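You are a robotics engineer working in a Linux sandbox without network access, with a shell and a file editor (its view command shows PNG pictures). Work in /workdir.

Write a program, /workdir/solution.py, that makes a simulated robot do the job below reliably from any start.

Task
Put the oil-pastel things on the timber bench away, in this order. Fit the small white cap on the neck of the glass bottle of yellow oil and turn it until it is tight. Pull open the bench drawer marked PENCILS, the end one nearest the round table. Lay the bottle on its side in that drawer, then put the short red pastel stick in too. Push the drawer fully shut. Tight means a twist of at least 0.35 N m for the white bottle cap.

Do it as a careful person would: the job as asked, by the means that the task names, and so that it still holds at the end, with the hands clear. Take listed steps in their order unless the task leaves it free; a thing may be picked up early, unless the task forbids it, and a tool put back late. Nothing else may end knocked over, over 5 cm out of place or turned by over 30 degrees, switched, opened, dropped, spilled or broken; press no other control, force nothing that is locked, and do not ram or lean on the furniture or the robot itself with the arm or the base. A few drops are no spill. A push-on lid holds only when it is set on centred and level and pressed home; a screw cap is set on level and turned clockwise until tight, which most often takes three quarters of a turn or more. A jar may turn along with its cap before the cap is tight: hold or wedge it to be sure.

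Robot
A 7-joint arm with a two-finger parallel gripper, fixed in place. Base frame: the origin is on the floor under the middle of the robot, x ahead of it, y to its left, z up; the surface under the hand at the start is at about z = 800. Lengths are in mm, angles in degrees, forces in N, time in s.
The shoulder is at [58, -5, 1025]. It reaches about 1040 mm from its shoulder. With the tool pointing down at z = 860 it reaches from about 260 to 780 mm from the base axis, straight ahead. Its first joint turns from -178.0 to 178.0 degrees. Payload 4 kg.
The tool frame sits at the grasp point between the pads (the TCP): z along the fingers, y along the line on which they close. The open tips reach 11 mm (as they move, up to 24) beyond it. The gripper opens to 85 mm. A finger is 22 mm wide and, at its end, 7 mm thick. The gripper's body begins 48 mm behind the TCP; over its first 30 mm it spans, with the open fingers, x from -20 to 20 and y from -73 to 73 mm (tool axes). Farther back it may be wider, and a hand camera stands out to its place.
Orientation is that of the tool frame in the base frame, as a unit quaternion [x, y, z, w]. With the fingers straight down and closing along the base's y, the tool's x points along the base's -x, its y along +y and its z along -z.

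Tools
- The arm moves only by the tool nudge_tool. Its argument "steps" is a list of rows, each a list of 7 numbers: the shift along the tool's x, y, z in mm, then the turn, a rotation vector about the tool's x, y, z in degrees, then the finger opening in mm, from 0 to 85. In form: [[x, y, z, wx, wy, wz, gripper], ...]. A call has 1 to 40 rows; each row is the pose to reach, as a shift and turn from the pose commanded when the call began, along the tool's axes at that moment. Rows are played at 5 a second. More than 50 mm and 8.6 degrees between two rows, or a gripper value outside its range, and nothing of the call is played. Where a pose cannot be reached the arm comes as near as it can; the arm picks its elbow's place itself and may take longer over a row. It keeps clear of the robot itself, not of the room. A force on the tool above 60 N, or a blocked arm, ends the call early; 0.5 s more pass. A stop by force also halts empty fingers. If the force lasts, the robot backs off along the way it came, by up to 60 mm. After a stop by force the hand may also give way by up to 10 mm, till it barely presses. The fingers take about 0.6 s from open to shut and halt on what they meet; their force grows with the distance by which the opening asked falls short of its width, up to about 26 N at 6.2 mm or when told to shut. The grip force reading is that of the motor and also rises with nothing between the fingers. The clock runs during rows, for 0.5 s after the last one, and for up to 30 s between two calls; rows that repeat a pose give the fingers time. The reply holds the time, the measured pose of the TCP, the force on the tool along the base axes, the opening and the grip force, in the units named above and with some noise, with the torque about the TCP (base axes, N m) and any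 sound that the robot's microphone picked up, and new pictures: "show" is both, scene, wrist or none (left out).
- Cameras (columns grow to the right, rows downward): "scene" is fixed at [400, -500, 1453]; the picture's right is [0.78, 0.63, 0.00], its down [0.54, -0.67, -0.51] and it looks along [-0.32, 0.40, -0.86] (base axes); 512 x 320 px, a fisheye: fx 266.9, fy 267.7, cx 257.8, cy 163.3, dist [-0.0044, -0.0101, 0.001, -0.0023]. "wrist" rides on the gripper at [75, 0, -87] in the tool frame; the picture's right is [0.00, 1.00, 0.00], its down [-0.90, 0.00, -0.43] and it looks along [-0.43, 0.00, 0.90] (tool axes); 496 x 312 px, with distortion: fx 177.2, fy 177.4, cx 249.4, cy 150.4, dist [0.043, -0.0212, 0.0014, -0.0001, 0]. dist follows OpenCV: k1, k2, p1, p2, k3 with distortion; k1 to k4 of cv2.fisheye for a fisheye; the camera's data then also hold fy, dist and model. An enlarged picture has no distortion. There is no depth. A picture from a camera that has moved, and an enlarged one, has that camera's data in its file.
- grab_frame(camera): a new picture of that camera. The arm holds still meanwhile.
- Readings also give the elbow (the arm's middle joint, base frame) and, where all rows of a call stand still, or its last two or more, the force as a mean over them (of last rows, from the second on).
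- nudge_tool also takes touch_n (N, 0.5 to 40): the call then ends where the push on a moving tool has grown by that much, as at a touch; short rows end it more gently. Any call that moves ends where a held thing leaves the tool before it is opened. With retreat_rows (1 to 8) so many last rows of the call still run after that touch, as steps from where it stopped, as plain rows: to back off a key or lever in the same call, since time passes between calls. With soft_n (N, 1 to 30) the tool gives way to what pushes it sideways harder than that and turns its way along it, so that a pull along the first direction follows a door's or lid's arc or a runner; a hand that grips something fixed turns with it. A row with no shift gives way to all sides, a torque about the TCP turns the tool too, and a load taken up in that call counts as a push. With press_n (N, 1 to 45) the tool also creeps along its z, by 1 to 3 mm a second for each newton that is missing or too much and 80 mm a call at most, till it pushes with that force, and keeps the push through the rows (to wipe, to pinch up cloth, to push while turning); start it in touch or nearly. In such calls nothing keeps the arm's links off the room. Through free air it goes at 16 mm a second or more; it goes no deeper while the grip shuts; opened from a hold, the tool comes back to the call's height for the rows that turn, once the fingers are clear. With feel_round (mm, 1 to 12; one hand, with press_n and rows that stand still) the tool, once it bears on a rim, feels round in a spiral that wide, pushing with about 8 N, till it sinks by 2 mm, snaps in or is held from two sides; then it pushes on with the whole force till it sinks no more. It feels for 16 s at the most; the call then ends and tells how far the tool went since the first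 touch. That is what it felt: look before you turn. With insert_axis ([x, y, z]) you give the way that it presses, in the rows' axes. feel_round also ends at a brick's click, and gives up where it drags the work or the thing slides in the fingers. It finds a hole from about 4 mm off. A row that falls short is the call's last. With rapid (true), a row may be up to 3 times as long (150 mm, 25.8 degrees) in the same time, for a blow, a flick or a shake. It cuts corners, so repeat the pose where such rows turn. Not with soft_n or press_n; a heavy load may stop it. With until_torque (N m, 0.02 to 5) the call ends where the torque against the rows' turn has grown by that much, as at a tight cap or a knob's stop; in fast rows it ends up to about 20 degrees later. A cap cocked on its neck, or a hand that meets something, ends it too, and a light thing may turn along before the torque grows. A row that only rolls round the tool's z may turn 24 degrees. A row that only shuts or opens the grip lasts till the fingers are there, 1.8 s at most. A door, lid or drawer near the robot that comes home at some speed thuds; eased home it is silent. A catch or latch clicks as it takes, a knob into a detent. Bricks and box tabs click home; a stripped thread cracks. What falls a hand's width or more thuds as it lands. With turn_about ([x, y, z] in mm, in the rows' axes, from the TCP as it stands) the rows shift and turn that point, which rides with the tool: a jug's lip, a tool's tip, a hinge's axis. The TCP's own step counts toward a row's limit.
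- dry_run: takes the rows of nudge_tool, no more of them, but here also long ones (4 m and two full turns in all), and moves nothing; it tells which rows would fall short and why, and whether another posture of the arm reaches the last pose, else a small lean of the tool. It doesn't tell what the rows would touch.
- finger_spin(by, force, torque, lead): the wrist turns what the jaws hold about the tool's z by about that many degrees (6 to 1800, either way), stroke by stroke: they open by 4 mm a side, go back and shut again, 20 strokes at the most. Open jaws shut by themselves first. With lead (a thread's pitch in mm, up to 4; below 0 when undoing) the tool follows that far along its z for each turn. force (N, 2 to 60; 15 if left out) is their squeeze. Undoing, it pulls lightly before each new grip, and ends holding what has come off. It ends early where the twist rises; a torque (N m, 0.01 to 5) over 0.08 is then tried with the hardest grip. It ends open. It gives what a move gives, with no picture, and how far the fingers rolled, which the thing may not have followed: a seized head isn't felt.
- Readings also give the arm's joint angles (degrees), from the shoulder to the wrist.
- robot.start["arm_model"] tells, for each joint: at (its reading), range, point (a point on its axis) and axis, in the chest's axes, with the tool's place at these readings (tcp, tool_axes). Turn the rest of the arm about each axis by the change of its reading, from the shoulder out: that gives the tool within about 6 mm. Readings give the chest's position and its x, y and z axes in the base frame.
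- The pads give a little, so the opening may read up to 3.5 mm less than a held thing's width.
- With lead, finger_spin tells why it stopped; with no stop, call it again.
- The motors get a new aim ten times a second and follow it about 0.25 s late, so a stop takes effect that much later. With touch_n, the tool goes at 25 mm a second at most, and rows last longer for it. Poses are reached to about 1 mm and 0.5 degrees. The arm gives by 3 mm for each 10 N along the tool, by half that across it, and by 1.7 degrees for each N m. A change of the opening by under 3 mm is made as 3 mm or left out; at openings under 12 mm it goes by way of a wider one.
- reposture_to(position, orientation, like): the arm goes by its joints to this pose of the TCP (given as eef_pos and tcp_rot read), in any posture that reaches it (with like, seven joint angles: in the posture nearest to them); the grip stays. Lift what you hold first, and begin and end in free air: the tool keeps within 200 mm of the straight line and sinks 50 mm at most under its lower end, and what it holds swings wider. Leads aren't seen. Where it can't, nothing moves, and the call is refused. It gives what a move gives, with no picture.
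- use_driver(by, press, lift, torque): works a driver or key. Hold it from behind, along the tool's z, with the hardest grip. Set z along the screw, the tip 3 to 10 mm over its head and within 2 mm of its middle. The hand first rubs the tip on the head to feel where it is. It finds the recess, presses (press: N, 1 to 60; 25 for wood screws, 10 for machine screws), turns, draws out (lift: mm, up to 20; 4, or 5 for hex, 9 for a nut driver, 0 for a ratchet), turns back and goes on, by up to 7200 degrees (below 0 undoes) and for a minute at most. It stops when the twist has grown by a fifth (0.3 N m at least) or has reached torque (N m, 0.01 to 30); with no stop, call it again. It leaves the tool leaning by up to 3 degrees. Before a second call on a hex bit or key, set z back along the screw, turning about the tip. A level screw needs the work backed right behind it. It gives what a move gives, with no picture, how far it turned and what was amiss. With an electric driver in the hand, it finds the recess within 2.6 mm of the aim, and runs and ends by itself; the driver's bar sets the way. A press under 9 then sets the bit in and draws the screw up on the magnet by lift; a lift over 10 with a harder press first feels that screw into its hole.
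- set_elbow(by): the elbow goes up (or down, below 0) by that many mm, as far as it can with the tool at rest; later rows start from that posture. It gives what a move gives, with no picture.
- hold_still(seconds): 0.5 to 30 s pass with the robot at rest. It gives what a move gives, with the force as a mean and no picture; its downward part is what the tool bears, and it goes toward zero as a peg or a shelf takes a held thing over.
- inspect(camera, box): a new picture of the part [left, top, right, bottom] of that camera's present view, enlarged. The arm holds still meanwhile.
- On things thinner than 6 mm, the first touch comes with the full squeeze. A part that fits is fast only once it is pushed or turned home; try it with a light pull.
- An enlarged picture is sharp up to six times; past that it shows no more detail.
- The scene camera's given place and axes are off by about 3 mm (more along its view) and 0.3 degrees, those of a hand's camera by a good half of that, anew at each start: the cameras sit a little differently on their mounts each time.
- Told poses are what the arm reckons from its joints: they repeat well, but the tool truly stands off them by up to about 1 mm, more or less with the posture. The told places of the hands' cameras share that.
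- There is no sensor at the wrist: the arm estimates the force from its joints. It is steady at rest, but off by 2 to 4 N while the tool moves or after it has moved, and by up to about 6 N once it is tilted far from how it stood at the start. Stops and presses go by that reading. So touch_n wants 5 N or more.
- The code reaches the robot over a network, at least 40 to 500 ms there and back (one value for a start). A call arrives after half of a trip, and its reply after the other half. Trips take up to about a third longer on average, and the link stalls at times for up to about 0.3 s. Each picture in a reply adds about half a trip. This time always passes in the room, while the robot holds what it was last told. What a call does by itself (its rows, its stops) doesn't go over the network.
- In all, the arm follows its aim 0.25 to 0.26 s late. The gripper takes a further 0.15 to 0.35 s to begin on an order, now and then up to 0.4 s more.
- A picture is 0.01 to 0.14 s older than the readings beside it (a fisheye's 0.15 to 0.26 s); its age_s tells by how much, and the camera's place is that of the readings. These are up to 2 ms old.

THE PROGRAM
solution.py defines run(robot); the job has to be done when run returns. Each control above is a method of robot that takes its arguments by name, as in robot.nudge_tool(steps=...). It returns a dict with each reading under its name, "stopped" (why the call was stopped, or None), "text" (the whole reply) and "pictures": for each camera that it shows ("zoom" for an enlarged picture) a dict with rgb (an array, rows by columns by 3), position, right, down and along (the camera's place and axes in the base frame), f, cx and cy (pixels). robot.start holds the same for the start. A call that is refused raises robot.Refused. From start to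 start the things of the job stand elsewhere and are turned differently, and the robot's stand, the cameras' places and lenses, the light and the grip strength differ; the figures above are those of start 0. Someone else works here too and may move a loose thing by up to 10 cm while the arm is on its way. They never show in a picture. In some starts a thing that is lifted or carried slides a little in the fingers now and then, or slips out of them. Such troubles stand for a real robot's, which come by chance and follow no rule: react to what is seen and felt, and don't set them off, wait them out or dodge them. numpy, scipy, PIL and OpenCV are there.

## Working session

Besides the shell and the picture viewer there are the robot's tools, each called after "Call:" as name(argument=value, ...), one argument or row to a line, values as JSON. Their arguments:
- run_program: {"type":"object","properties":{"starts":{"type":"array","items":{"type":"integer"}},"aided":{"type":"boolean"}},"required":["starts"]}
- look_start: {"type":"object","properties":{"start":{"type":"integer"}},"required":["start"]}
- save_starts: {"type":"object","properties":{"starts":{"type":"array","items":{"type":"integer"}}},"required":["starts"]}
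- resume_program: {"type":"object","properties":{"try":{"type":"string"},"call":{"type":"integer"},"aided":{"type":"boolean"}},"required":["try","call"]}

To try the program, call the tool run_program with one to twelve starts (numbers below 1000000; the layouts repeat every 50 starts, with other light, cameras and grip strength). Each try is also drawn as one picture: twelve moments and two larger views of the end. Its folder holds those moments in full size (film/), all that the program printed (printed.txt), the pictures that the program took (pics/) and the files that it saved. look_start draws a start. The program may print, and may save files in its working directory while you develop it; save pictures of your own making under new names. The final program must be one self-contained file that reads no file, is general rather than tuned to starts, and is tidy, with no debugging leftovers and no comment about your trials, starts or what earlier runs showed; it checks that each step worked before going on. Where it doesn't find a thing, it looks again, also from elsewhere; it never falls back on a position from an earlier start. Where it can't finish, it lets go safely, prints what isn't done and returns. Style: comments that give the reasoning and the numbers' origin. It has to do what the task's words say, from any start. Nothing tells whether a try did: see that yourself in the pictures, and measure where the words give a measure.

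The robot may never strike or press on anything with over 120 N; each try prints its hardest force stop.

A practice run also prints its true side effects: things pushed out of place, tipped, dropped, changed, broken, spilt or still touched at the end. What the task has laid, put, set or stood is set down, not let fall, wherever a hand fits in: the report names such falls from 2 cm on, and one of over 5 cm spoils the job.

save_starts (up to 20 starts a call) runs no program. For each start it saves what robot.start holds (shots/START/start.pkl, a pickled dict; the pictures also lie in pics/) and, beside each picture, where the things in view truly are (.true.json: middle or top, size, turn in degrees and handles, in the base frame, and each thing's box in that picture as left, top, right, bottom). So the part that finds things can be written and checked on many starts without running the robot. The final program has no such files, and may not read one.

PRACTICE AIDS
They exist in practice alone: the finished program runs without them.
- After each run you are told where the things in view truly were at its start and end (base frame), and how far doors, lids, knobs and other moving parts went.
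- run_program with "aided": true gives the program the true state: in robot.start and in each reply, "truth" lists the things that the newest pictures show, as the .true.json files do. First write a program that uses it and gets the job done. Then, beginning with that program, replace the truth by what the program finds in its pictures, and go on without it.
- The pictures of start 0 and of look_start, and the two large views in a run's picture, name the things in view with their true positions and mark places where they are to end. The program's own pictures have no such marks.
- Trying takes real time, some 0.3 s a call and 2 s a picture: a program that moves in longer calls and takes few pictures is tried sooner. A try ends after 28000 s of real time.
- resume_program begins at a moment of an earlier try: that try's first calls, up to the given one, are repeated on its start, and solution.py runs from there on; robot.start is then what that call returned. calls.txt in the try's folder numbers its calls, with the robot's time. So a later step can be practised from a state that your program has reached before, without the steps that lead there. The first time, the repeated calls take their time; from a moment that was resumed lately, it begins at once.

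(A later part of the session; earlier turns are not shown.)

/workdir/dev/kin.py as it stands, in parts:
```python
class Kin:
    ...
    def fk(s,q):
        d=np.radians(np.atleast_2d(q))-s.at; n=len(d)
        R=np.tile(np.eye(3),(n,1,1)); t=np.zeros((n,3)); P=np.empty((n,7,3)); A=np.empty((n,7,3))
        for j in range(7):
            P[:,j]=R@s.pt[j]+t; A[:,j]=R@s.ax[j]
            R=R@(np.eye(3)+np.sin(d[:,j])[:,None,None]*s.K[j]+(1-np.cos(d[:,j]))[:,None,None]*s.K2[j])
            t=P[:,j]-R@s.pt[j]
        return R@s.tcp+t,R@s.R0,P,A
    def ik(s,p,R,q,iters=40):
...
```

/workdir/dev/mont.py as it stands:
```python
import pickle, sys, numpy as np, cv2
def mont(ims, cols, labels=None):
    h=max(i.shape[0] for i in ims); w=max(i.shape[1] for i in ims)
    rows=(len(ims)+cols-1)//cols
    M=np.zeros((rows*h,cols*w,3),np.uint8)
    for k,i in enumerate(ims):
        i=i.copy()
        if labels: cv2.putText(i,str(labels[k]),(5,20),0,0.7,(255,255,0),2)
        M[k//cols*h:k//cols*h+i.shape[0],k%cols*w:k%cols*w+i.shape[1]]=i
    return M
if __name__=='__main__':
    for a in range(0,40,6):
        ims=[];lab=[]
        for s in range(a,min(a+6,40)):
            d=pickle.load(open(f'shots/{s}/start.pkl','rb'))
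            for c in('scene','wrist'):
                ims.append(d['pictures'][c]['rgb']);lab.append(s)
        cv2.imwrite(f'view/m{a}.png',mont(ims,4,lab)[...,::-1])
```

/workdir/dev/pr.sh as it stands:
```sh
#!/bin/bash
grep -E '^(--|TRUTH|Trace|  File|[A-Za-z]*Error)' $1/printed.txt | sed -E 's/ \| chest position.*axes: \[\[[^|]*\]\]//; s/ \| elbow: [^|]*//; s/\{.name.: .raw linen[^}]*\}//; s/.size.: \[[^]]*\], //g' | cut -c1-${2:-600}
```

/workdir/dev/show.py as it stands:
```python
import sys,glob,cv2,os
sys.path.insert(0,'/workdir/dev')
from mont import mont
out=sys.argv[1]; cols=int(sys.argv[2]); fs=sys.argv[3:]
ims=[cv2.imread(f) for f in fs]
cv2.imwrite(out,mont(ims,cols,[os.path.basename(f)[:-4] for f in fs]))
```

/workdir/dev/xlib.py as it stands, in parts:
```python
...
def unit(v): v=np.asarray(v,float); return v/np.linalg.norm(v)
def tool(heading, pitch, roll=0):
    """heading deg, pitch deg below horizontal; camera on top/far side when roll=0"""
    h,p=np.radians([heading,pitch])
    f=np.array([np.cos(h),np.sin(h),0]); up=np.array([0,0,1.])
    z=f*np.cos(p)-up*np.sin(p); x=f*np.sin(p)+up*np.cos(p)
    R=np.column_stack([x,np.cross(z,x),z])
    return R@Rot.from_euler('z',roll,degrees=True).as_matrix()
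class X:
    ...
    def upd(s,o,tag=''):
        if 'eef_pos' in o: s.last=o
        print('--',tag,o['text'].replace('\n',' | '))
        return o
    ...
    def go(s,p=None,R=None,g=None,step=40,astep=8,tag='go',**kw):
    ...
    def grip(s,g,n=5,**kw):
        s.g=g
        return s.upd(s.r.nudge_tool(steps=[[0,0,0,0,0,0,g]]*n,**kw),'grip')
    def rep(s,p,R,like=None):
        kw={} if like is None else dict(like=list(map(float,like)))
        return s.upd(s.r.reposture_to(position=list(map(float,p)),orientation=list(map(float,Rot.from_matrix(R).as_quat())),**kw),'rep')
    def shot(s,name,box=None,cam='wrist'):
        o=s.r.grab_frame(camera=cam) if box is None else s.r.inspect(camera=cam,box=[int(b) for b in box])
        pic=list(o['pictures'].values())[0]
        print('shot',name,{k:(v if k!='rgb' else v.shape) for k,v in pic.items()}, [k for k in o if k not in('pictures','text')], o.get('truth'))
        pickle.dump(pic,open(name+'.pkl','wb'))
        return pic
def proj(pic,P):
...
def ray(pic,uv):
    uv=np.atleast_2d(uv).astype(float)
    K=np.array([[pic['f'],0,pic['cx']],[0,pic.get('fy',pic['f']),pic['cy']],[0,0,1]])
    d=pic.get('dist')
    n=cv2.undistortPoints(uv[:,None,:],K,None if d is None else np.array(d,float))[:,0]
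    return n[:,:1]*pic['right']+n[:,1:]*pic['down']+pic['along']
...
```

```bash
cd /workdir; dev/pr.sh runs/007* | sed -E 's/joints allow[^|]*//; s/tcp_rot[^|]*\|//; s/joint angles[^|]*//; s/grasp_force[^|]*//'
```

```text
-- hold time: 55.7 | eef_pos: [590.3, -233.6, 952.3] |  force: [-1.1, 1.1, 6.4] | mean force: [-1.1, 1.03, 6.37] | moment: [0.25, 0.26, -0.01] | grip_width: 34.4 | | 
-- grip time: 58.5 | eef_pos: [590.1, -233.4, 952.3] |  force: [0.7, -1.4, -0.7] | mean force: [0.62, -1.39, -0.6] | moment: [0.18, 0.11, -0.1] | grip_width: 50.4 | | | 
-- go time: 61.9 | eef_pos: [590.8, -233.5, 950.3] |  force: [0.5, -0.2, -0.3] | moment: [-0.09, 0.18, -0.15] | grip_width: 50.4 | | | 
-- go time: 62.9 | eef_pos: [589.6, -232.9, 952.4] |  force: [0.7, -0.8, -0.2] | moment: [0.07, 0.14, -0.04] | grip_width: 50.4 | | | 
-- grip time: 65.2 | eef_pos: [589.4, -233.4, 952.0] |  force: [0.6, -0.6, -0.6] | mean force: [0.62, -0.86, -0.12] | moment: [-0.02, 0.24, -0.01] | grip_width: 34.0 | | | 
-- press10 time: 68.0 | eef_pos: [589.1, -233.6, 952.2] |  force: [0.1, 0.8, 10.6] | mean force: [0.01, 0.71, 9.38] | moment: [0.04, 0.35, -0.01] | grip_width: 34.0 | | | 
TRUTH [('linseed ', [590.0, -233.0, 871.0], 147.0, 0), ('white bo', [590.0, -233.0, 936.0], 0.0, 0)]
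-- turn time: 70.3 | eef_pos: [588.6, -233.9, 952.3] |  force: [-0.8, -3.1, 9.5] | moment: [0.24, 0.48, -0.03] | grip_width: 34.0 | | | out of reach, approached as far as the arm can: row 4 (row 4: joint 6, 7 at its end (1 is at the shoulder); short by 0.0 mm and 2.0 degrees) | 
TRUTH [('linseed ', [589.0, -234.0, 872.0], 143.0, 0), ('white bo', [589.0, -233.0, 936.0], -5.0, 0)]
-- turn time: 71.9 | eef_pos: [588.4, -233.7, 952.3] |  force: [-0.2, -3.0, 10.0] | moment: [0.01, 0.19, -0.01] | grip_width: 34.0 | | | out of reach, approached as far as the arm can: row 1 (row 1: joint 6, 7 at its end (1 is at the shoulder); short by 0.0 mm and 2.0 degrees) | 
TRUTH [('linseed ', [589.0, -234.0, 872.0], 142.0, 0), ('white bo', [589.0, -233.0, 936.0], -5.0, 0)]
-- press15 time: 75.2 | eef_pos: [588.2, -233.9, 952.3] |  force: [0.1, -3.6, 14.5] | mean force: [0.07, -3.71, 14.34] | moment: [0.1, 0.23, 0.06] | grip_width: 34.0 | | | 
TRUTH [('linseed ', [589.0, -234.0, 872.0], 142.0, 0), ('white bo', [589.0, -234.0, 936.0], -6.0, 0)]
-- turn time: 76.8 | eef_pos: [587.9, -233.3, 952.3] |  force: [1.6, -4.2, 15.8] | moment: [0.19, 0.3, 0.06] | grip_width: 34.0 | | | out of reach, approached as far as the arm can: row 1 (row 1: joint 6, 7 at its end (1 is at the shoulder); short by 0.0 mm and 2.0 degrees) | 
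TRUTH [('linseed ', [589.0, -234.0, 872.0], 142.0, 0), ('white bo', [588.0, -233.0, 936.0], -6.0, 1)]
-- turn time: 78.4 | eef_pos: [586.6, -233.1, 952.4] |  force: [2.4, -3.4, 16.0] | moment: [0.08, 0.35, 0.08] | grip_width: 34.0 | | | out of reach, approached as far as the arm can: row 1 (row 1: joint 6, 7 at its end (1 is at the shoulder); short by 0.0 mm and 2.0 degrees) | 
TRUTH [('linseed ', [588.0, -233.0, 872.0], 142.0, 1), ('white bo', [587.0, -233.0, 936.0], -6.0, 1)]
-- press20 time: 81.8 | eef_pos: [586.6, -233.5, 952.3] |  force: [2.8, -2.8, 19.1] | mean force: [2.78, -3.19, 19.66] | moment: [0.23, 0.39, -0.02] | grip_width: 34.0 | | | 
TRUTH [('linseed ', [588.0, -233.0, 872.0], 141.0, 1), ('white bo', [587.0, -233.0, 936.0], -6.0, 1)]
-- turn time: 83.3 | eef_pos: [586.0, -233.7, 952.4] |  force: [3.4, -3.1, 19.5] | moment: [0.22, 0.33, 0.09] | grip_width: 34.0 | | | out of reach, approached as far as the arm can: row 1 (row 1: joint 6, 7 at its end (1 is at the shoulder); short by 0.0 mm and 2.0 degrees) | 
TRUTH [('linseed ', [588.0, -234.0, 872.0], 141.0, 1), ('white bo', [587.0, -233.0, 936.0], -7.0, 1)]
-- turn time: 84.8 | eef_pos: [584.8, -233.7, 952.6] |  force: [3.6, -2.1, 20.0] | moment: [-0.04, 0.17, 0.04] | grip_width: 34.0 | | | out of reach, approached as far as the arm can: row 1 (row 1: joint 6, 7 at its end (1 is at the shoulder); short by 0.0 mm and 2.0 degrees) | 
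TRUTH [('linseed ', [587.0, -234.0, 872.0], 141.0, 1), ('white bo', [586.0, -233.0, 936.0], -7.0, 1)]
-- press25 time: 88.2 | eef_pos: [584.7, -233.8, 952.5] |  force: [4.0, -2.2, 24.0] | mean force: [4.22, -2.29, 24.42] | moment: [0.11, 0.28, 0.02] | grip_width: 34.0 | | | 
TRUTH [('linseed ', [587.0, -234.0, 872.0], 141.0, 1), ('white bo', [585.0, -233.0, 936.0], -7.0, 1)]
-- turn time: 89.7 | eef_pos: [583.5, -233.2, 952.7] |  force: [5.7, -1.6, 25.6] | moment: [-0.05, -0.02, -0.01] | grip_width: 34.0 | | | out of reach, approached as far as the arm can: row 1 (row 1: joint 6, 7 at its end (1 is at the shoulder); short by 0.0 mm and 2.0 degrees) | 
TRUTH [('linseed ', [586.0, -234.0, 872.0], 140.0, 2), ('white bo', [584.0, -233.0, 936.0], -8.0, 2)]
-- turn time: 91.4 | eef_pos: [582.5, -233.1, 953.0] |  force: [4.7, -2.0, 25.6] | moment: [0.11, -0.23, -0.04] | grip_width: 34.0 | | | out of reach, approached as far as the arm can: row 1 (row 1: joint 6, 7 at its end (1 is at the shoulder); short by 0.0 mm and 2.0 degrees) | 
TRUTH [('linseed ', [586.0, -234.0, 872.0], 140.0, 2), ('white bo', [583.0, -233.0, 936.0], -8.0, 2)]
-- press30 time: 94.8 | eef_pos: [582.6, -233.4, 952.8] |  force: [5.2, -2.4, 29.3] | mean force: [5.28, -2.48, 29.46] | moment: [0.16, -0.17, -0.1] | grip_width: 34.0 | | | 
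TRUTH [('linseed ', [585.0, -234.0, 872.0], 140.0, 2), ('white bo', [583.0, -233.0, 936.0], -8.0, 2)]
-- turn time: 96.4 | eef_pos: [582.0, -233.2, 952.9] |  force: [5.0, -3.0, 30.5] | moment: [0.1, -0.37, -0.01] | grip_width: 34.0 | | | out of reach, approached as far as the arm can: row 1 (row 1: joint 6, 7 at its end (1 is at the shoulder); short by 0.0 mm and 2.0 degrees) | 
TRUTH [('linseed ', [585.0, -234.0, 872.0], 140.0, 2), ('white bo', [583.0, -233.0, 936.0], -8.0, 2)]
-- turn time: 98.0 | eef_pos: [581.4, -232.8, 952.9] |  force: [5.9, -2.6, 30.0] | moment: [0.0, -0.39, -0.09] | grip_width: 34.0 | | | out of reach, approached as far as the arm can: row 1 (row 1: joint 6, 7 at its end (1 is at the shoulder); short by 0.0 mm and 2.0 degrees) | 
TRUTH [('linseed ', [584.0, -233.0, 872.0], 140.0, 2), ('white bo', [582.0, -233.0, 937.0], -8.0, 2)]
-- press35 time: 101.3 | eef_pos: [580.6, -232.7, 952.8] |  force: [5.7, -3.1, 35.9] | mean force: [5.54, -3.33, 34.55] | moment: [0.08, -0.14, 0.04] | grip_width: 34.0 | | | 
TRUTH [('linseed ', [584.0, -233.0, 872.0], 140.0, 2), ('white bo', [581.0, -232.0, 937.0], -8.0, 2)]
-- turn time: 102.9 | eef_pos: [579.5, -232.2, 952.7] |  force: [6.3, -3.0, 35.8] | moment: [0.05, -0.16, 0.09] | grip_width: 34.0 | | | out of reach, approached as far as the arm can: row 1 (row 1: joint 6, 7 at its end (1 is at the shoulder); short by 0.0 mm and 2.0 degrees) | 
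TRUTH [('linseed ', [583.0, -233.0, 873.0], 140.0, 3), ('white bo', [580.0, -232.0, 937.0], -8.0, 3)]
-- turn time: 104.5 | eef_pos: [578.2, -231.9, 953.1] |  force: [6.9, -1.9, 35.3] | moment: [0.05, -0.02, 0.04] | grip_width: 34.0 | | | out of reach, approached as far as the arm can: row 1 (row 1: joint 6, 7 at its end (1 is at the shoulder); short by 0.0 mm and 2.0 degrees) | 
TRUTH [('linseed ', [583.0, -233.0, 873.0], 140.0, 3), ('white bo', [579.0, -232.0, 937.0], -8.0, 3)]
```

```bash
cd /workdir; cat > dev/e3.py <<'E'
def T(x,name=''):
    o=x.last
    print('TRUTH',[(t['name'][:8],t['centre'],t['yaw'],t['tilt']) for t in x.r.grab_frame(camera='wrist').get('truth',[]) if 'bottle' in t['name']])
def run(robot):
    x=X(robot); k=Kin(robot.start); x.g=0
    x.grip(50)
    x.upd(robot.nudge_tool(steps=[[0,0,0,0,0,-10*k,50] for k in range(1,27)]),'back')
    x.go([590,-233,953],x.R,astep=8)
    x.grip(0)
    for P in (12,20,28,36,44):
        x.upd(robot.nudge_tool(steps=[[0,0,0,0,0,0,0]]*10,press_n=P),f'press{P}')
        T(x)
        for i in range(2):
            o=x.upd(robot.nudge_tool(steps=[[0,0,0,0,0,2*k,0] for k in range(1,11)],press_n=P),'turn')
            T(x)
E
cat dev/xlib.py dev/kin.py dev/e3.py > solution.py; cat > dev/pq.sh <<'E'
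#!/bin/bash
/workdir/dev/pr.sh $1 | sed -E 's/joints allow[^|]*//; s/tcp_rot[^|]*\|//; s/joint angles[^|]*//; s/grasp_force[^|]*//; s/\| +\|/|/g; s/time: //'
E
chmod +x dev/pq.sh
```

```text
(no output)
```

Call:
resume_program(
  try="runs/006_start15",
  call=29,
  aided=true,
)

```text
start 15: the program ran to its end; ended at 116 s after 34 calls; force stops 0; side effects: oil bottle/cap is still touched; picture: runs/008_start15/film.png
truly, at the start (base frame, mm): linseed oil bottle middle [591.0, -234.0, 871.0], turned 172.0 degrees; pencils drawer middle [697.0, -233.0, 670.0], slid to 0.0 (shut 0.0, open 340.0); dark red pastel middle [812.0, -126.0, 806.0], turned 171.0 degrees; white bottle cap middle [630.0, -50.0, 811.0], turned -90.0 degrees
truly, at the end (base frame, mm): linseed oil bottle middle [595.0, -240.0, 871.0], turned -21.0 degrees; pencils drawer middle [697.0, -233.0, 670.0], slid to 0.0 (shut 0.0, open 340.0); dark red pastel middle [812.0, -126.0, 806.0], turned 171.0 degrees; white bottle cap middle [595.0, -240.0, 935.0], turned 175.0 degrees; raw linen canvas middle [875.0, -550.0, 809.0], turned -88.0 degrees
truly, parts that move: pencils drawer slides from 0 (shut) to 340 (open) mm: 0 at the start, 0 to 0 on the way, 0 at the end
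 [-0.6, 0.4, 1024.8] | chest axes: [[1.0, 0.0, 0.0007], [0.0, 1.0, -0.0003], [-0.0007, 0.0003, 1.0]]
TRUTH [('linseed ', [594.0, -234.0, 871.0], 28.0, 0), ('white bo', [594.0, -234.0, 936.0], -134.0, 0)]
-- turn time: 105.6 | eef_pos: [594.5, -235.6, 951.7] | tcp_rot: [0.927, -0.375, 0.016, 0.005] | force: [0.6, -0.2, 35.4] | moment: [-0.06, -0.08, 0.42] | grip_width: 34.0 | grasp_force: 33.0 | joint angles: [-8.0, 42.4, 32.2, 66.3, -21.6, 75.1, -5.9] | elbow: [341.9, -46.0, 1333.1] | joints allow a turn about the tool's z of: [190.0, -220.0] | chest position: [-0.6, 0.4, 1024.8] | chest axes: [[1.0, 0.0, 0.0007], [0.0, 1.0, -0.0003], [-0.0007, 0.0003, 1.0]]
TRUTH [('linseed ', [595.0, -236.0, 871.0], 10.0, 0), ('white bo', [595.0, -236.0, 936.0], -152.0, 0)]
-- press44 time: 109.0 | eef_pos: [594.5, -235.7, 951.7] | tcp_rot: [0.925, -0.38, 0.016, 0.004] | force: [-1.1, 1.6, 44.3] | mean force: [-0.97, 1.39, 43.12] | moment: [-0.05, 0.07, -0.01] | grip_width: 34.0 | grasp_force: 33.4 | joint angles: [-8.0, 42.4, 32.3, 66.3, -21.7, 75.1, -6.6] | elbow: [342.9, -46.2, 1333.0] | joints allow a turn about the tool's z of: [190.0, -220.0] | chest position: [-0.8, 0.5, 1024.8] | chest axes: [[1.0, 0.0, 0.0009], [0.0, 1.0, -0.0004], [-0.0009, 0.0004, 1.0]]
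TRUTH [('linseed ', [595.0, -236.0, 871.0], 9.0, 0), ('white bo', [595.0, -236.0, 936.0], -151.0, 0)]
-- turn time: 112.3 | eef_pos: [595.6, -236.9, 949.4] | tcp_rot: [0.848, -0.53, 0.02, 0.003] | force: [2.0, -1.9, 44.9] | moment: [-0.15, 0.21, 0.56] | grip_width: 34.0 | grasp_force: 33.0 | joint angles: [-5.9, 43.2, 36.6, 66.7, -24.6, 75.1, -24.1] | elbow: [349.1, -36.1, 1329.1] | joints allow a turn about the tool's z of: [170.0, -240.0] | chest position: [-0.8, 0.4, 1024.8] | chest axes: [[1.0, 0.0, 0.0008], [0.0, 1.0, -0.0003], [-0.0008, 0.0003, 1.0]]
TRUTH [('linseed ', [597.0, -237.0, 871.0], -2.0, 0), ('white bo', [597.0, -237.0, 935.0], -165.0, 0)]
-- turn time: 115.7 | eef_pos: [594.4, -239.4, 948.9] | tcp_rot: [0.742, -0.67, 0.019, 0.002] | force: [1.9, -3.4, 43.9] | moment: [-0.4, 0.52, 0.54] | grip_width: 34.0 | grasp_force: 32.5 | joint angles: [-4.3, 44.3, 41.0, 66.6, -27.5, 76.4, -42.1] | elbow: [354.7, -29.0, 1323.1] | joints allow a turn about the tool's z of: [150.0, -260.0] | chest position: [-0.8, 0.4, 1024.8] | chest axes: [[1.0, 0.0, 0.0009], [0.0, 1.0, -0.0003], [-0.0009, 0.0003, 1.0]]
TRUTH [('linseed ', [595.0, -240.0, 871.0], -21.0, 0), ('white bo', [595.0, -240.0, 935.0], 175.0, 0)]
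```

```bash
cd /workdir; dev/pq.sh runs/008*
```

```text
-- grip 56.5 | eef_pos: [590.0, -233.4, 952.3] |  force: [0.6, -0.7, -0.2] | mean force: [0.4, -0.7, -0.15] | moment: [0.03, 0.09, -0.06] | grip_width: 50.4 | | 
-- back 62.5 | eef_pos: [591.1, -234.3, 948.7] |  force: [0.7, -0.2, 0.6] | moment: [-0.01, 0.08, 0.06] | grip_width: 50.4 | | 
-- go 63.6 | eef_pos: [589.9, -233.1, 953.2] |  force: [0.5, -0.4, -1.2] | moment: [0.07, 0.09, -0.03] | grip_width: 50.4 | | 
-- grip 65.8 | eef_pos: [589.7, -233.3, 952.8] |  force: [0.0, -0.2, -0.9] | mean force: [0.23, -0.25, -0.85] | moment: [-0.02, 0.03, -0.01] | grip_width: 34.4 | | 
-- press12 68.7 | eef_pos: [589.8, -233.5, 952.8] |  force: [-2.4, 0.7, 11.6] | mean force: [-2.39, 0.84, 10.75] | moment: [0.02, 0.14, -0.07] | grip_width: 34.4 | | 
TRUTH [('linseed ', [590.0, -233.0, 872.0], 147.0, 0), ('white bo', [590.0, -233.0, 936.0], 1.0, 0)]
-- turn 72.0 | eef_pos: [590.9, -234.1, 952.7] |  force: [0.5, -0.5, 11.4] | moment: [-0.07, 0.31, 0.18] | grip_width: 34.4 | | 
TRUTH [('linseed ', [591.0, -234.0, 871.0], 131.0, 0), ('white bo', [591.0, -234.0, 936.0], -19.0, 0)]
-- turn 75.4 | eef_pos: [589.3, -234.4, 952.9] |  force: [-1.3, -2.8, 12.1] | moment: [0.19, 0.52, 0.2] | grip_width: 34.4 | | 
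TRUTH [('linseed ', [589.0, -234.0, 871.0], 112.0, 0), ('white bo', [589.0, -234.0, 936.0], -38.0, 0)]
-- press20 78.8 | eef_pos: [589.4, -234.5, 952.9] |  force: [-2.8, -1.7, 19.5] | mean force: [-2.62, -1.92, 19.06] | moment: [0.33, 0.63, 0.0] | grip_width: 34.4 | | 
TRUTH [('linseed ', [590.0, -234.0, 871.0], 112.0, 0), ('white bo', [590.0, -234.0, 936.0], -38.0, 0)]
-- turn 82.1 | eef_pos: [589.7, -234.2, 952.7] |  force: [-3.2, 0.2, 21.1] | moment: [0.3, 0.48, 0.26] | grip_width: 34.4 | | 
TRUTH [('linseed ', [590.0, -234.0, 871.0], 97.0, 0), ('white bo', [590.0, -234.0, 936.0], -57.0, 0)]
-- turn 85.5 | eef_pos: [589.5, -234.4, 952.5] |  force: [-3.5, -1.5, 21.6] | moment: [0.54, 0.49, 0.26] | grip_width: 34.4 | | 
TRUTH [('linseed ', [590.0, -234.0, 871.0], 78.0, 0), ('white bo', [589.0, -234.0, 936.0], -76.0, 0)]
-- press28 88.8 | eef_pos: [589.7, -234.5, 952.4] |  force: [-5.4, 0.1, 27.7] | mean force: [-4.77, -0.38, 27.11] | moment: [0.48, 0.46, 0.2] | grip_width: 34.4 | | 
TRUTH [('linseed ', [590.0, -234.0, 871.0], 77.0, 0), ('white bo', [590.0, -234.0, 936.0], -77.0, 0)]
-- turn 92.2 | eef_pos: [592.2, -234.3, 952.1] |  force: [-1.1, 0.1, 28.7] | moment: [0.23, 0.33, 0.37] | grip_width: 34.4 | | 
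TRUTH [('linseed ', [592.0, -234.0, 871.0], 61.0, 0), ('white bo', [592.0, -234.0, 936.0], -96.0, 0)]
-- turn 95.6 | eef_pos: [591.8, -235.7, 952.1] |  force: [-1.0, -1.4, 27.6] | moment: [0.32, 0.2, 0.24] | grip_width: 34.0 | | 
TRUTH [('linseed ', [592.0, -236.0, 871.0], 42.0, 0), ('white bo', [592.0, -235.0, 936.0], -115.0, 0)]
-- press36 98.9 | eef_pos: [591.7, -235.6, 952.0] |  force: [-2.2, -0.6, 36.2] | mean force: [-2.02, -0.75, 35.08] | moment: [0.37, 0.31, -0.03] | grip_width: 34.0 | | 
TRUTH [('linseed ', [592.0, -236.0, 871.0], 42.0, 0), ('white bo', [592.0, -235.0, 936.0], -116.0, 0)]
-- turn 102.3 | eef_pos: [593.7, -234.5, 951.9] |  force: [-0.1, 0.2, 36.0] | moment: [0.13, 0.0, 0.48] | grip_width: 34.0 | | 
TRUTH [('linseed ', [594.0, -234.0, 871.0], 28.0, 0), ('white bo', [594.0, -234.0, 936.0], -134.0, 0)]
-- turn 105.6 | eef_pos: [594.5, -235.6, 951.7] |  force: [0.6, -0.2, 35.4] | moment: [-0.06, -0.08, 0.42] | grip_width: 34.0 | | 
TRUTH [('linseed ', [595.0, -236.0, 871.0], 10.0, 0), ('white bo', [595.0, -236.0, 936.0], -152.0, 0)]
-- press44 109.0 | eef_pos: [594.5, -235.7, 951.7] |  force: [-1.1, 1.6, 44.3] | mean force: [-0.97, 1.39, 43.12] | moment: [-0.05, 0.07, -0.01] | grip_width: 34.0 | | 
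TRUTH [('linseed ', [595.0, -236.0, 871.0], 9.0, 0), ('white bo', [595.0, -236.0, 936.0], -151.0, 0)]
-- turn 112.3 | eef_pos: [595.6, -236.9, 949.4] |  force: [2.0, -1.9, 44.9] | moment: [-0.15, 0.21, 0.56] | grip_width: 34.0 | | 
TRUTH [('linseed ', [597.0, -237.0, 871.0], -2.0, 0), ('white bo', [597.0, -237.0, 935.0], -165.0, 0)]
-- turn 115.7 | eef_pos: [594.4, -239.4, 948.9] |  force: [1.9, -3.4, 43.9] | moment: [-0.4, 0.52, 0.54] | grip_width: 34.0 | | 
TRUTH [('linseed ', [595.0, -240.0, 871.0], -21.0, 0), ('white bo', [595.0, -240.0, 935.0], 175.0, 0)]
```

```bash
cd /workdir; cat > dev/e4.py <<'E'
def run(robot):
    x=X(robot); k=Kin(robot.start)
    # pedestal
    R=tool(60,90,180)
    x.go([300,300,1100],tool(30,90,180)); x.shot('p1')
    x.go([200,380,1000],tool(60,110,180)); x.shot('p2')
    x.go([200,380,1100],tool(60,90,180))
    h=np.array([425,367,690.])
    R=tool(0,42,90)
    q,e=k.ik(h-R[:,2]*100+[0,0,250],R,[[45,50,0,100,0,40,j] for j in (-90,0,90)])
    print(q,e)
    x.rep(h-R[:,2]*100+[0,0,250],R,q[np.argmin(e+abs(q[:,6])*.01)])
    x.go(h-R[:,2]*100,R,g=35); x.shot('h1')
    x.go(h-R[:,2]*20,R); x.shot('h2')
    x.go(h-R[:,2]*8,R,touch_n=8); x.shot('h3')
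    x.grip(0)
    for i in range(6):
        x.go(x.p+[-50,0,0],x.R,step=12,soft_n=8)
    x.shot('h4')
    x.grip(35)
    x.go(x.p-R[:,2]*60,R)
    x.go(x.p+[0,0,250],R)
    x.go([330,367,950],tool(0,65,90)); x.shot('d1')
    x.go([330,367,950],tool(0,70,0)); x.shot('d2')
    x.go([330,367,850],tool(0,70,0)); x.shot('d3')
E
cat dev/xlib.py dev/kin.py dev/e4.py > solution.py
```

```text
(no output)
```

Call:
run_program(
  starts=[0],
)

```text
start 0: the program crashed; ended at 7 s after 6 calls; force stops 0; side effects: none; picture: runs/009_start0/film.png
truly, at the start (base frame, mm): linseed oil bottle middle [735.0, 289.0, 871.0], turned -102.0 degrees; pencils drawer middle [647.0, 367.0, 670.0], slid to 0.0 (shut 0.0, open 340.0); dark red pastel middle [596.0, 151.0, 806.0], turned -102.0 degrees
truly, at the end (base frame, mm): linseed oil bottle middle [735.0, 289.0, 871.0], turned -102.0 degrees; pencils drawer middle [647.0, 367.0, 670.0], slid to 0.0 (shut 0.0, open 340.0); dark red pastel middle [596.0, 151.0, 806.0], turned -102.0 degrees
truly, parts that move: pencils drawer slides from 0 (shut) to 340 (open) mm: 0 at the start, 0 to 0 on the way, 0 at the end
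-0.148] | force: [0.3, -0.3, -0.3] | moment: [0.11, 0.17, -0.1] | grip_width: 85.3 | grasp_force: 0.0 | joint angles: [36.2, 44.3, -63.6, 76.6, 27.1, 97.9, 141.8] | elbow: [298.9, 164.2, 1330.0] | joints allow a turn about the tool's z of: [360.0, -50.0] | chest position: [0.1, -0.0, 1024.7] | chest axes: [[1.0, 0.0, 0.0], [0.0, 1.0, 0.0], [0.0, 0.0, 1.0]]
shot p2 {'position': array([ 177.8,  345.5, 1107. ]), 'right': array([-0.8623,  0.5064, -0.0023]), 'down': array([0.5036, 0.858 , 0.1011]), 'along': array([ 0.0532,  0.086 , -0.9949]), 'f': 177.2, 'cx': 249.4, 'cy': 150.4, 'fy': 177.4, 'dist': array([ 0.043 , -0.0212,  0.0014, -0.0001,  0.    ]), 'model': 'radial', 'age_s': 0.02, 'rgb': (312, 496, 3)} ['stopped', 'taken'] None
-- go time: 7.1 | eef_pos: [200.6, 379.6, 1100.6] | tcp_rot: [-0.501, 0.865, 0.002, 0.001] | force: [0.2, 1.2, -0.2] | moment: [-0.19, -0.05, 0.13] | grip_width: 85.3 | grasp_force: 0.1 | joint angles: [23.9, 26.9, -73.3, 80.7, 25.7, 90.7, 145.3] | elbow: [233.0, 66.1, 1403.1] | joints allow a turn about the tool's z of: [340.0, -60.0] | chest position: [0.1, -0.0, 1024.7] | chest axes: [[1.0, 0.0, 0.0], [0.0, 1.0, 0.0], [0.0, 0.0, 1.0]]
[[ 128.82742438   32.09986705   70.20297004  114.10992401   23.86764729
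    35.11902309 -175.        ]
 [ 131.56098306   65.52070909  107.78232881  114.24556674  -48.28668636
    48.05955193 -106.3762035 ]
 [  77.47448549   19.10910872   -3.833267    112.43632504   61.1376944
    58.73786035  150.23346985]] [2.45723807e-01 3.36651840e-08 8.37879415e-13]
Traceback (most recent call last):
  File "solution.py", line 105, in run
    x.rep(h-R[:,2]*100+[0,0,250],R,q[np.argmin(e+abs(q[:,6])*.01)])
    ~~~~~^^^^^^^^^^^^^^^^^^^^^^^^^^^^^^^^^^^^^^^^^^^^^^^^^^^^^^^^^^
  File "solution.py", line 38, in rep
    return s.upd(s.r.reposture_to(position=list(map(float,p)),orientation=list(map(float,Rot.from_matrix(R).as_quat())),**kw),'rep')
                 ~~~~~~~~~~~~~~~~^^^^^^^^^^^^^^^^^^^^^^^^^^^^^^^^^^^^^^^^^^^^^^^^^^^^^^^^^^^^^^^^^^^^^^^^^^^^^^^^^^^^^^^^^^^^
Refused: it found no way there; nothing moved
```

```bash
cd /workdir; dev/pr.sh runs/009* | sed -E 's/joints allow[^|]*//; s/tcp_rot[^|]*\|//; s/moment[^|]*//'; python3 dev/show.py view/a.png 3 runs/009*/pics/*wrist*.png
```

```text
-- go time: 2.8 | eef_pos: [300.6, 299.3, 1099.8] |  force: [-0.9, 1.3, -0.2] | | grip_width: 85.3 | grasp_force: 0.1 | joint angles: [4.0, 21.0, -67.9, 84.2, 19.5, 87.9, 138.9]| 
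-- go time: 5.5 | eef_pos: [199.7, 381.2, 1000.0] |  force: [0.3, -0.3, -0.3] | | grip_width: 85.3 | grasp_force: 0.0 | joint angles: [36.2, 44.3, -63.6, 76.6, 27.1, 97.9, 141.8]| 
-- go time: 7.1 | eef_pos: [200.6, 379.6, 1100.6] |  force: [0.2, 1.2, -0.2] | | grip_width: 85.3 | grasp_force: 0.1 | joint angles: [23.9, 26.9, -73.3, 80.7, 25.7, 90.7, 145.3]| 
Traceback (most recent call last):
  File "solution.py", line 105, in run
  File "solution.py", line 38, in rep
```

View /workdir/view/a.png

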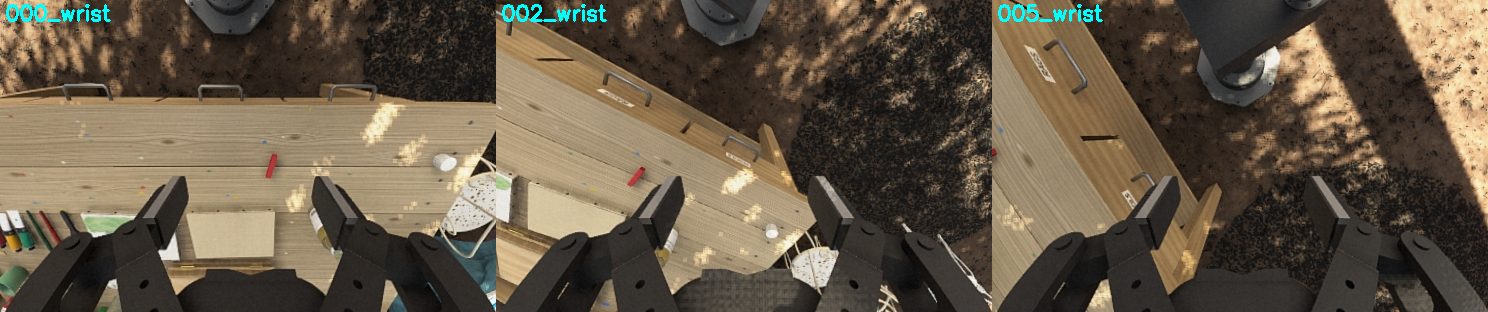

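```bash
cd /workdir; cat > dev/t2.py <<'E'
exec(open('dev/xlib.py').read()); exec(open('dev/kin.py').read())
import re
np.set_printoptions(precision=1,suppress=True,linewidth=200)
for run,s in (('004_start0',0),('005_start15',15),('006_start15',15),('009_start0',0)):
    st=pickle.load(open(f'shots/{s}/start.pkl','rb')); k=Kin(st)
    q=np.array(st['joint angles'])
    for l in open(f'runs/{run}/printed.txt'):
        if not l.startswith('--'): continue
        q1=np.array(eval(re.search(r'joint angles: (\[[^]]*\])',l).group(1)))
        if l.startswith(('-- go','-- turn')) and abs(q1-q).max()>10:
            p0,R0=[a[0] for a in k.fk(q)[:2]]; p1,R1=[a[0] for a in k.fk(q1)[:2]]
            w=Rot.from_matrix(R0.T@R1).as_rotvec(); qq=q
            for t in np.linspace(0,1,21)[1:]:
                qq,e=k.ik(p0+(p1-p0)*t,R0@Rot.from_rotvec(w*t).as_matrix(),qq)
            print(q1,qq[0]-q1)
        q=q1
# plate
def tri(obs):
    A=np.zeros((3,3));b=np.zeros(3)
    for pic,uv in obs:
        d=unit(ray(pic,uv)[0]);M=np.eye(3)-np.outer(d,d);A+=M;b+=M@pic['position']
    return np.linalg.solve(A,b)
ims=[]
for s in (2,3,8,11,13,16):
    w=pickle.load(open(f'shots/{s}/start.pkl','rb'))['pictures']['wrist']
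    for z in (740,):
        g=np.stack(np.meshgrid(np.arange(-300,300,1.5),np.arange(300,-300,-1.5)),-1).reshape(-1,2)
        uv=proj(w,np.c_[g,np.full(len(g),z)]).reshape(400,400,2).astype(np.float32)
        im=cv2.remap(w['rgb'],uv[...,0],uv[...,1],cv2.INTER_LINEAR)
        for t in range(0,400,67): im[t,:]=im[:,t]=(255,0,0)
        ims.append(im)
from mont import mont
cv2.imwrite('view/a.png',mont(ims,3)[...,::-1])
E
PYTHONPATH=dev python3 dev/t2.py
```

```text
Traceback (most recent call last):
  File "/workdir/dev/t2.py", line 1, in <module>
    exec(open('dev/xlib.py').read()); exec(open('dev/kin.py').read())
    ~~~~^^^^^^^^^^^^^^^^^^^^^^^^^^^^
  File "<string>", line 1, in <module>
ModuleNotFoundError: No module named 'cv2'
```

View /workdir/view/a.png

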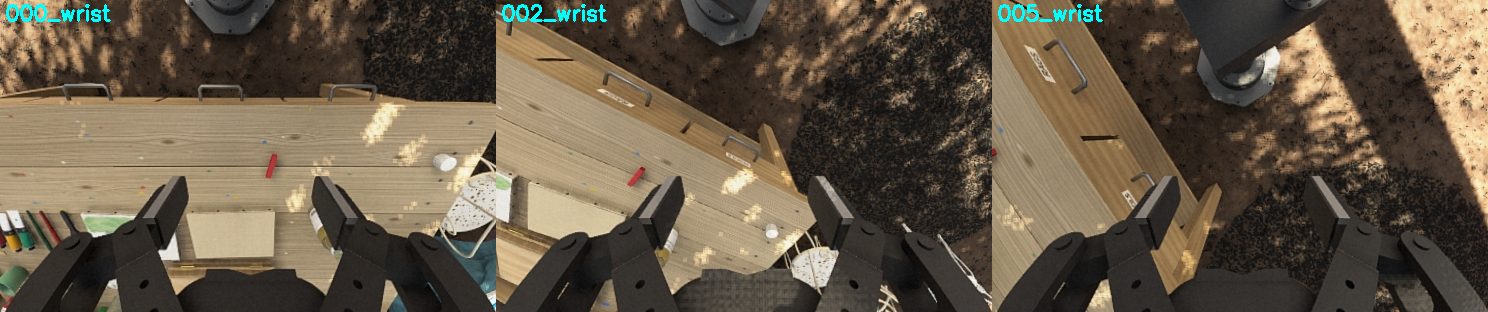

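```bash
cd /workdir; python3 dev/t2.py
```

```text
[ 17.4  27.1 -52.1  65.3  39.   87.6 117. ] [-0.3  0.2 -0.7  0.   0.4  0.2 -0.3]
[ 72.6  12.2  19.6  93.2  28.1  57.  -65.9] [ 0.5  0.   0.6  0.  -0.2 -0.1  0.1]
[  47.    58.8  -23.7  128.8  119.1  100.3 -174.6] [ 1.  -0.4  1.3  0.  -0.3 -1.1 -0.4]
[  59.5   49.3  -44.1  121.3   89.5   92.4 -162. ] [-0.4  0.3 -0.7  0.   0.1  0.6 -0. ]
[  56.8   79.3  -46.2  116.5  106.5  105.9 -175.2] [ 0.1 -0.1  0.1  0.  -0.1 -0.2  0.2]
[  25.4   55.2   74.9   67.6  -52.4   91.  -142.2] [ 0.1  0.1  0.3  0.1 -0.2  0.1  0.1]
[  26.3   63.8   70.3   77.9  -59.5   78.3 -136.3] [-0.  -0.1 -0.2  0.   0.1 -0.1 -0.1]
[  23.8   52.2   75.5   61.7  -50.3   96.6 -144.7] [ 0.1  0.2  0.6  0.  -0.4  0.2  0.2]
[   3.6   52.3   73.1   59.2  -49.8   96.7 -127.7] [ 0. -0. -0.  0.  0. -0.  0.]
[   6.5   70.3  102.5   65.6  -76.2  109.2 -176.5] [ 0.2 -1.1 -2.1  0.   1.8 -1.5  1.5]
[   5.    76.2  114.1   66.   -86.3  117.4 -175.2] [ 0.2 -0.5 -0.9  0.   0.9 -0.7  0.2]
[ -5.2  42.4  -0.2  71.2   0.2  66.2 130. ] [ 0.6 -0.   1.2  0.  -0.9  0.   0.6]
[ -4.6  38.6   1.2  59.5  -0.7  82.1 130.7] [-0.2 -0.  -0.5  0.   0.3 -0.  -0.2]
[-23.8  39.9   0.4  57.2  -0.4  83.1 149.3] [ 0.7 -0.1  1.6  0.1 -1.  -0.   0.6]
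[-20.   41.1   7.8  63.3  -4.9  76.2 122.3] [ 0.3  0.   0.7  0.  -0.5  0.   0.3]
[-16.9  41.   14.1  64.2  -9.3  75.8  94.9] [ 0.3  0.   0.7  0.  -0.4  0.   0.3]
[-13.9  41.5  20.4  64.3 -13.5  76.2  67.6] [ 0.3  0.1  0.7  0.  -0.5  0.1  0.3]
[-11.1  42.4  26.7  64.  -17.8  77.5  40.4] [ 0.3  0.1  0.6  0.  -0.4  0.1  0.3]
[ -8.3  43.2  32.8  64.4 -22.1  78.2  13.4] [ 0.3  0.1  0.7  0.  -0.5  0.1  0.3]
[ -5.7  44.2  39.   64.9 -26.4  79.1 -13.8] [ 0.3  0.1  0.6  0.  -0.4  0.1  0.3]
[ -3.1  45.6  45.1  64.9 -30.5  80.6 -41.4] [ 0.3  0.2  0.7  0.  -0.5  0.2  0.3]
[ -1.1  47.3  50.8  64.7 -34.8  82.6 -69. ] [ 0.2  0.2  0.7  0.  -0.5  0.2  0.3]
[  0.6  49.1  56.3  64.5 -38.9  84.9 -96.7] [ 0.2  0.2  0.7  0.  -0.5  0.2  0.3]
[   2.4   50.7   61.6   65.   -43.    86.4 -124.2] [ 0.2  0.2  0.6  0.  -0.5  0.3  0.3]
[  4.   21.  -67.9  84.2  19.5  87.9 138.9] [-0.1  0.1 -0.2  0.   0.1  0.  -0.1]
[ 36.2  44.3 -63.6  76.6  27.1  97.9 141.8] [ 0. -0.  0.  0. -0. -0. -0.]
[ 23.9  26.9 -73.3  80.7  25.7  90.7 145.3] [ 0.  0. -0. -0.  0.  0. -0.]
```

View /workdir/view/a.png

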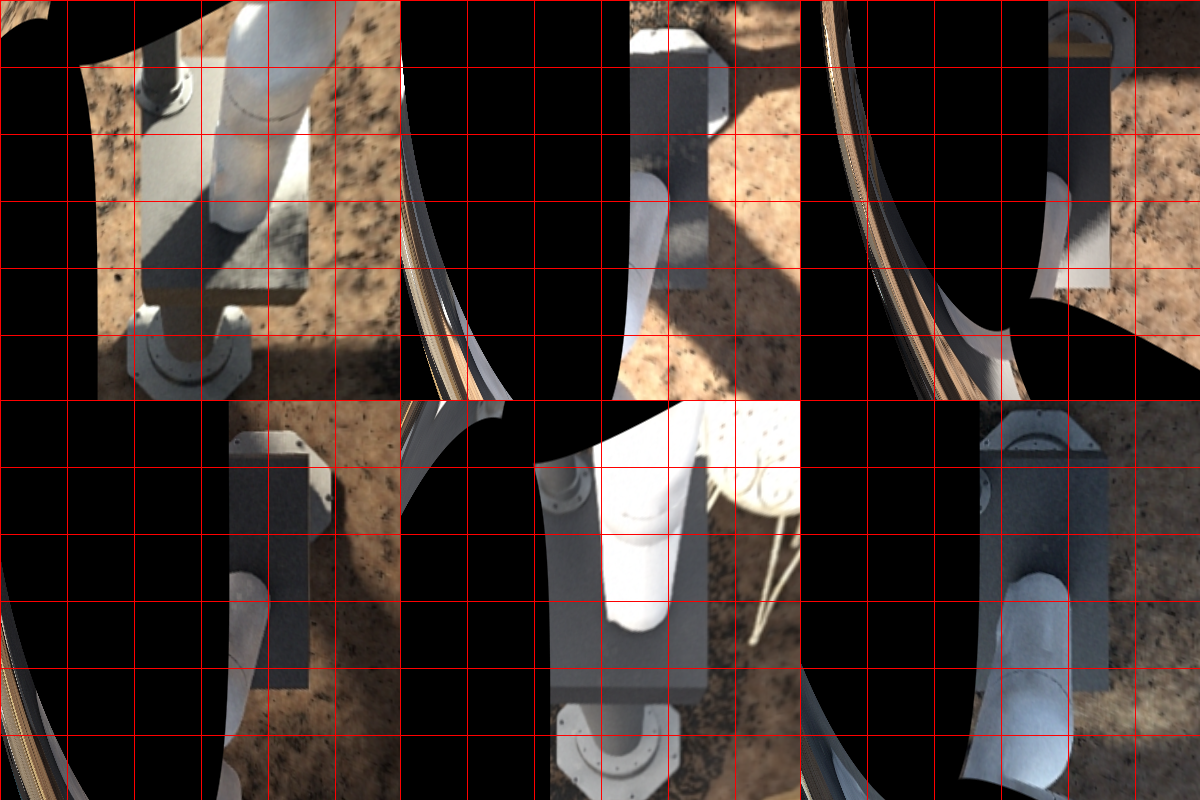

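```bash
cd /workdir; cat > dev/e4.py <<'E'
def run(robot):
    x=X(robot); k=Kin(robot.start)
    h=np.array([425,367,690.])
    R=tool(0,42,-90)@Rot.from_euler('y',0,degrees=True).as_matrix()
    x.go([380,367,1050],tool(0,80,-120))
    x.go(h-R[:,2]*100+[0,0,250],R)
    x.go(h-R[:,2]*100,R,g=35); x.shot('h1')
    x.go(h-R[:,2]*20,R); x.shot('h2')
    x.go(h-R[:,2]*8,R,touch_n=8); x.shot('h3')
    x.grip(0)
    for i in range(5):
        x.go(x.p+[-50,0,0],x.R,step=12,soft_n=8)
    x.shot('h4')
    x.grip(35)
    x.go(x.p-R[:,2]*60,R)
    x.go(x.p+[0,0,250],R)
    x.go([330,367,950],tool(0,65,-90)); x.shot('d1')
    x.go([330,367,950],tool(0,70,0)); x.shot('d2')
    x.go([330,367,850],tool(0,70,0)); x.shot('d3')
E
cat dev/xlib.py dev/kin.py dev/e4.py > solution.py
```

```text
(no output)
```

Call:
run_program(
  starts=[0],
  aided=true,
)

```text
start 0: the program ran to its end; ended at 36 s after 24 calls; force stops 0; side effects: none; picture: runs/010_start0/film.png
truly, at the start (base frame, mm): linseed oil bottle middle [735.0, 289.0, 871.0], turned -102.0 degrees; pencils drawer middle [647.0, 367.0, 670.0], slid to 0.0 (shut 0.0, open 340.0); dark red pastel middle [596.0, 151.0, 806.0], turned -102.0 degrees
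truly, at the end (base frame, mm): linseed oil bottle middle [735.0, 289.0, 871.0], turned -102.0 degrees; pencils drawer middle [420.0, 367.0, 670.0], slid to 227.3 (shut 0.0, open 340.0); pencils drawer tray top [423.0, 367.0, 638.0], turned -90.0 degrees; dark red pastel middle [596.0, 151.0, 806.0], turned -102.0 degrees; white bottle cap middle [580.0, 550.0, 811.0], turned -90.0 degrees
truly, parts that move: pencils drawer slides from 0 (shut) to 340 (open) mm: 0 at the start, 0 to 227.4 on the way, 227.3 at the end; rags drawer slides from 0 (shut) to 340 (open) mm: 0 at the start, 0 to 0 on the way, 0 at the end
'f': 177.2, 'cx': 249.4, 'cy': 150.4, 'fy': 177.4, 'dist': array([ 0.043 , -0.0212,  0.0014, -0.0001,  0.    ]), 'model': 'radial', 'age_s': 0.044, 'rgb': (312, 496, 3)} ['stopped', 'taken', 'truth'] [{'name': 'linseed oil bottle', 'centre': [735.0, 289.0, 871.0], 'size': [58.0, 57.0, 143.0], 'yaw': -102.0, 'tilt': 0, 'foot_top_z': [800.0, 943.0]}, {'name': 'pencils drawer', 'centre': [420.0, 367.0, 670.0], 'handles': [[198.0, 367.0, 690.0]], 'moves': 'slides', 'axis': [-1.0, 0.0, 0.0], 'now': 227.3, 'shut_open': [0.0, 340.0]}, {'name': 'pencils drawer tray', 'top': [423.0, 367.0, 638.0], 'size': [280.0, 300.0], 'yaw': -90.0}, {'name': 'dark red pastel', 'centre': [596.0, 151.0, 806.0], 'size': [12.0, 64.0, 12.0], 'yaw': -102.0, 'tilt': 0, 'foot_top_z': [800.0, 812.0]}, {'name': 'white bottle cap', 'centre': [580.0, 550.0, 811.0], 'size': [34.0, 34.0, 22.0], 'yaw': -90.0, 'tilt': 0, 'foot_top_z': [800.0, 822.0]}]
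-- go time: 35.5 | eef_pos: [331.2, 365.5, 849.4] | tcp_rot: [0.985, 0.003, 0.173, 0.001] | force: [-1.4, 0.2, -0.6] | moment: [-0.1, -0.19, 0.14] | grip_width: 35.3 | grasp_force: 0.0 | joint angles: [62.2, 30.1, -4.4, 112.4, 37.4, 34.9, -96.1] | elbow: [163.1, 184.0, 1389.1] | joints allow a turn about the tool's z of: [160.0, -300.0] | chest position: [0.1, -0.0, 1024.7] | chest axes: [[1.0, 0.0, 0.0], [0.0, 1.0, 0.0], [0.0, 0.0, 1.0]] | stops so far: 1
shot d3 {'position': array([370.6, 366. , 956.7]), 'right': array([ 0.0052, -1.    , -0.0031]), 'down': array([-0.9953, -0.0054,  0.0965]), 'along': array([-0.0966,  0.0025, -0.9953]), 'f': 177.2, 'cx': 249.4, 'cy': 150.4, 'fy': 177.4, 'dist': array([ 0.043 , -0.0212,  0.0014, -0.0001,  0.    ]), 'model': 'radial', 'age_s': 0.049, 'rgb': (312, 496, 3)} ['stopped', 'taken', 'truth'] [{'name': 'linseed oil bottle', 'centre': [735.0, 289.0, 871.0], 'size': [58.0, 57.0, 143.0], 'yaw': -102.0, 'tilt': 0, 'foot_top_z': [800.0, 943.0]}, {'name': 'pencils drawer', 'centre': [420.0, 367.0, 670.0], 'handles': [[198.0, 367.0, 690.0]], 'moves': 'slides', 'axis': [-1.0, 0.0, 0.0], 'now': 227.3, 'shut_open': [0.0, 340.0]}, {'name': 'pencils drawer tray', 'top': [423.0, 367.0, 638.0], 'size': [280.0, 300.0], 'yaw': -90.0}, {'name': 'dark red pastel', 'centre': [596.0, 151.0, 806.0], 'size': [12.0, 64.0, 12.0], 'yaw': -102.0, 'tilt': 0, 'foot_top_z': [800.0, 812.0]}, {'name': 'white bottle cap', 'centre': [580.0, 550.0, 811.0], 'size': [34.0, 34.0, 22.0], 'yaw': -90.0, 'tilt': 0, 'foot_top_z': [800.0, 822.0]}]
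```

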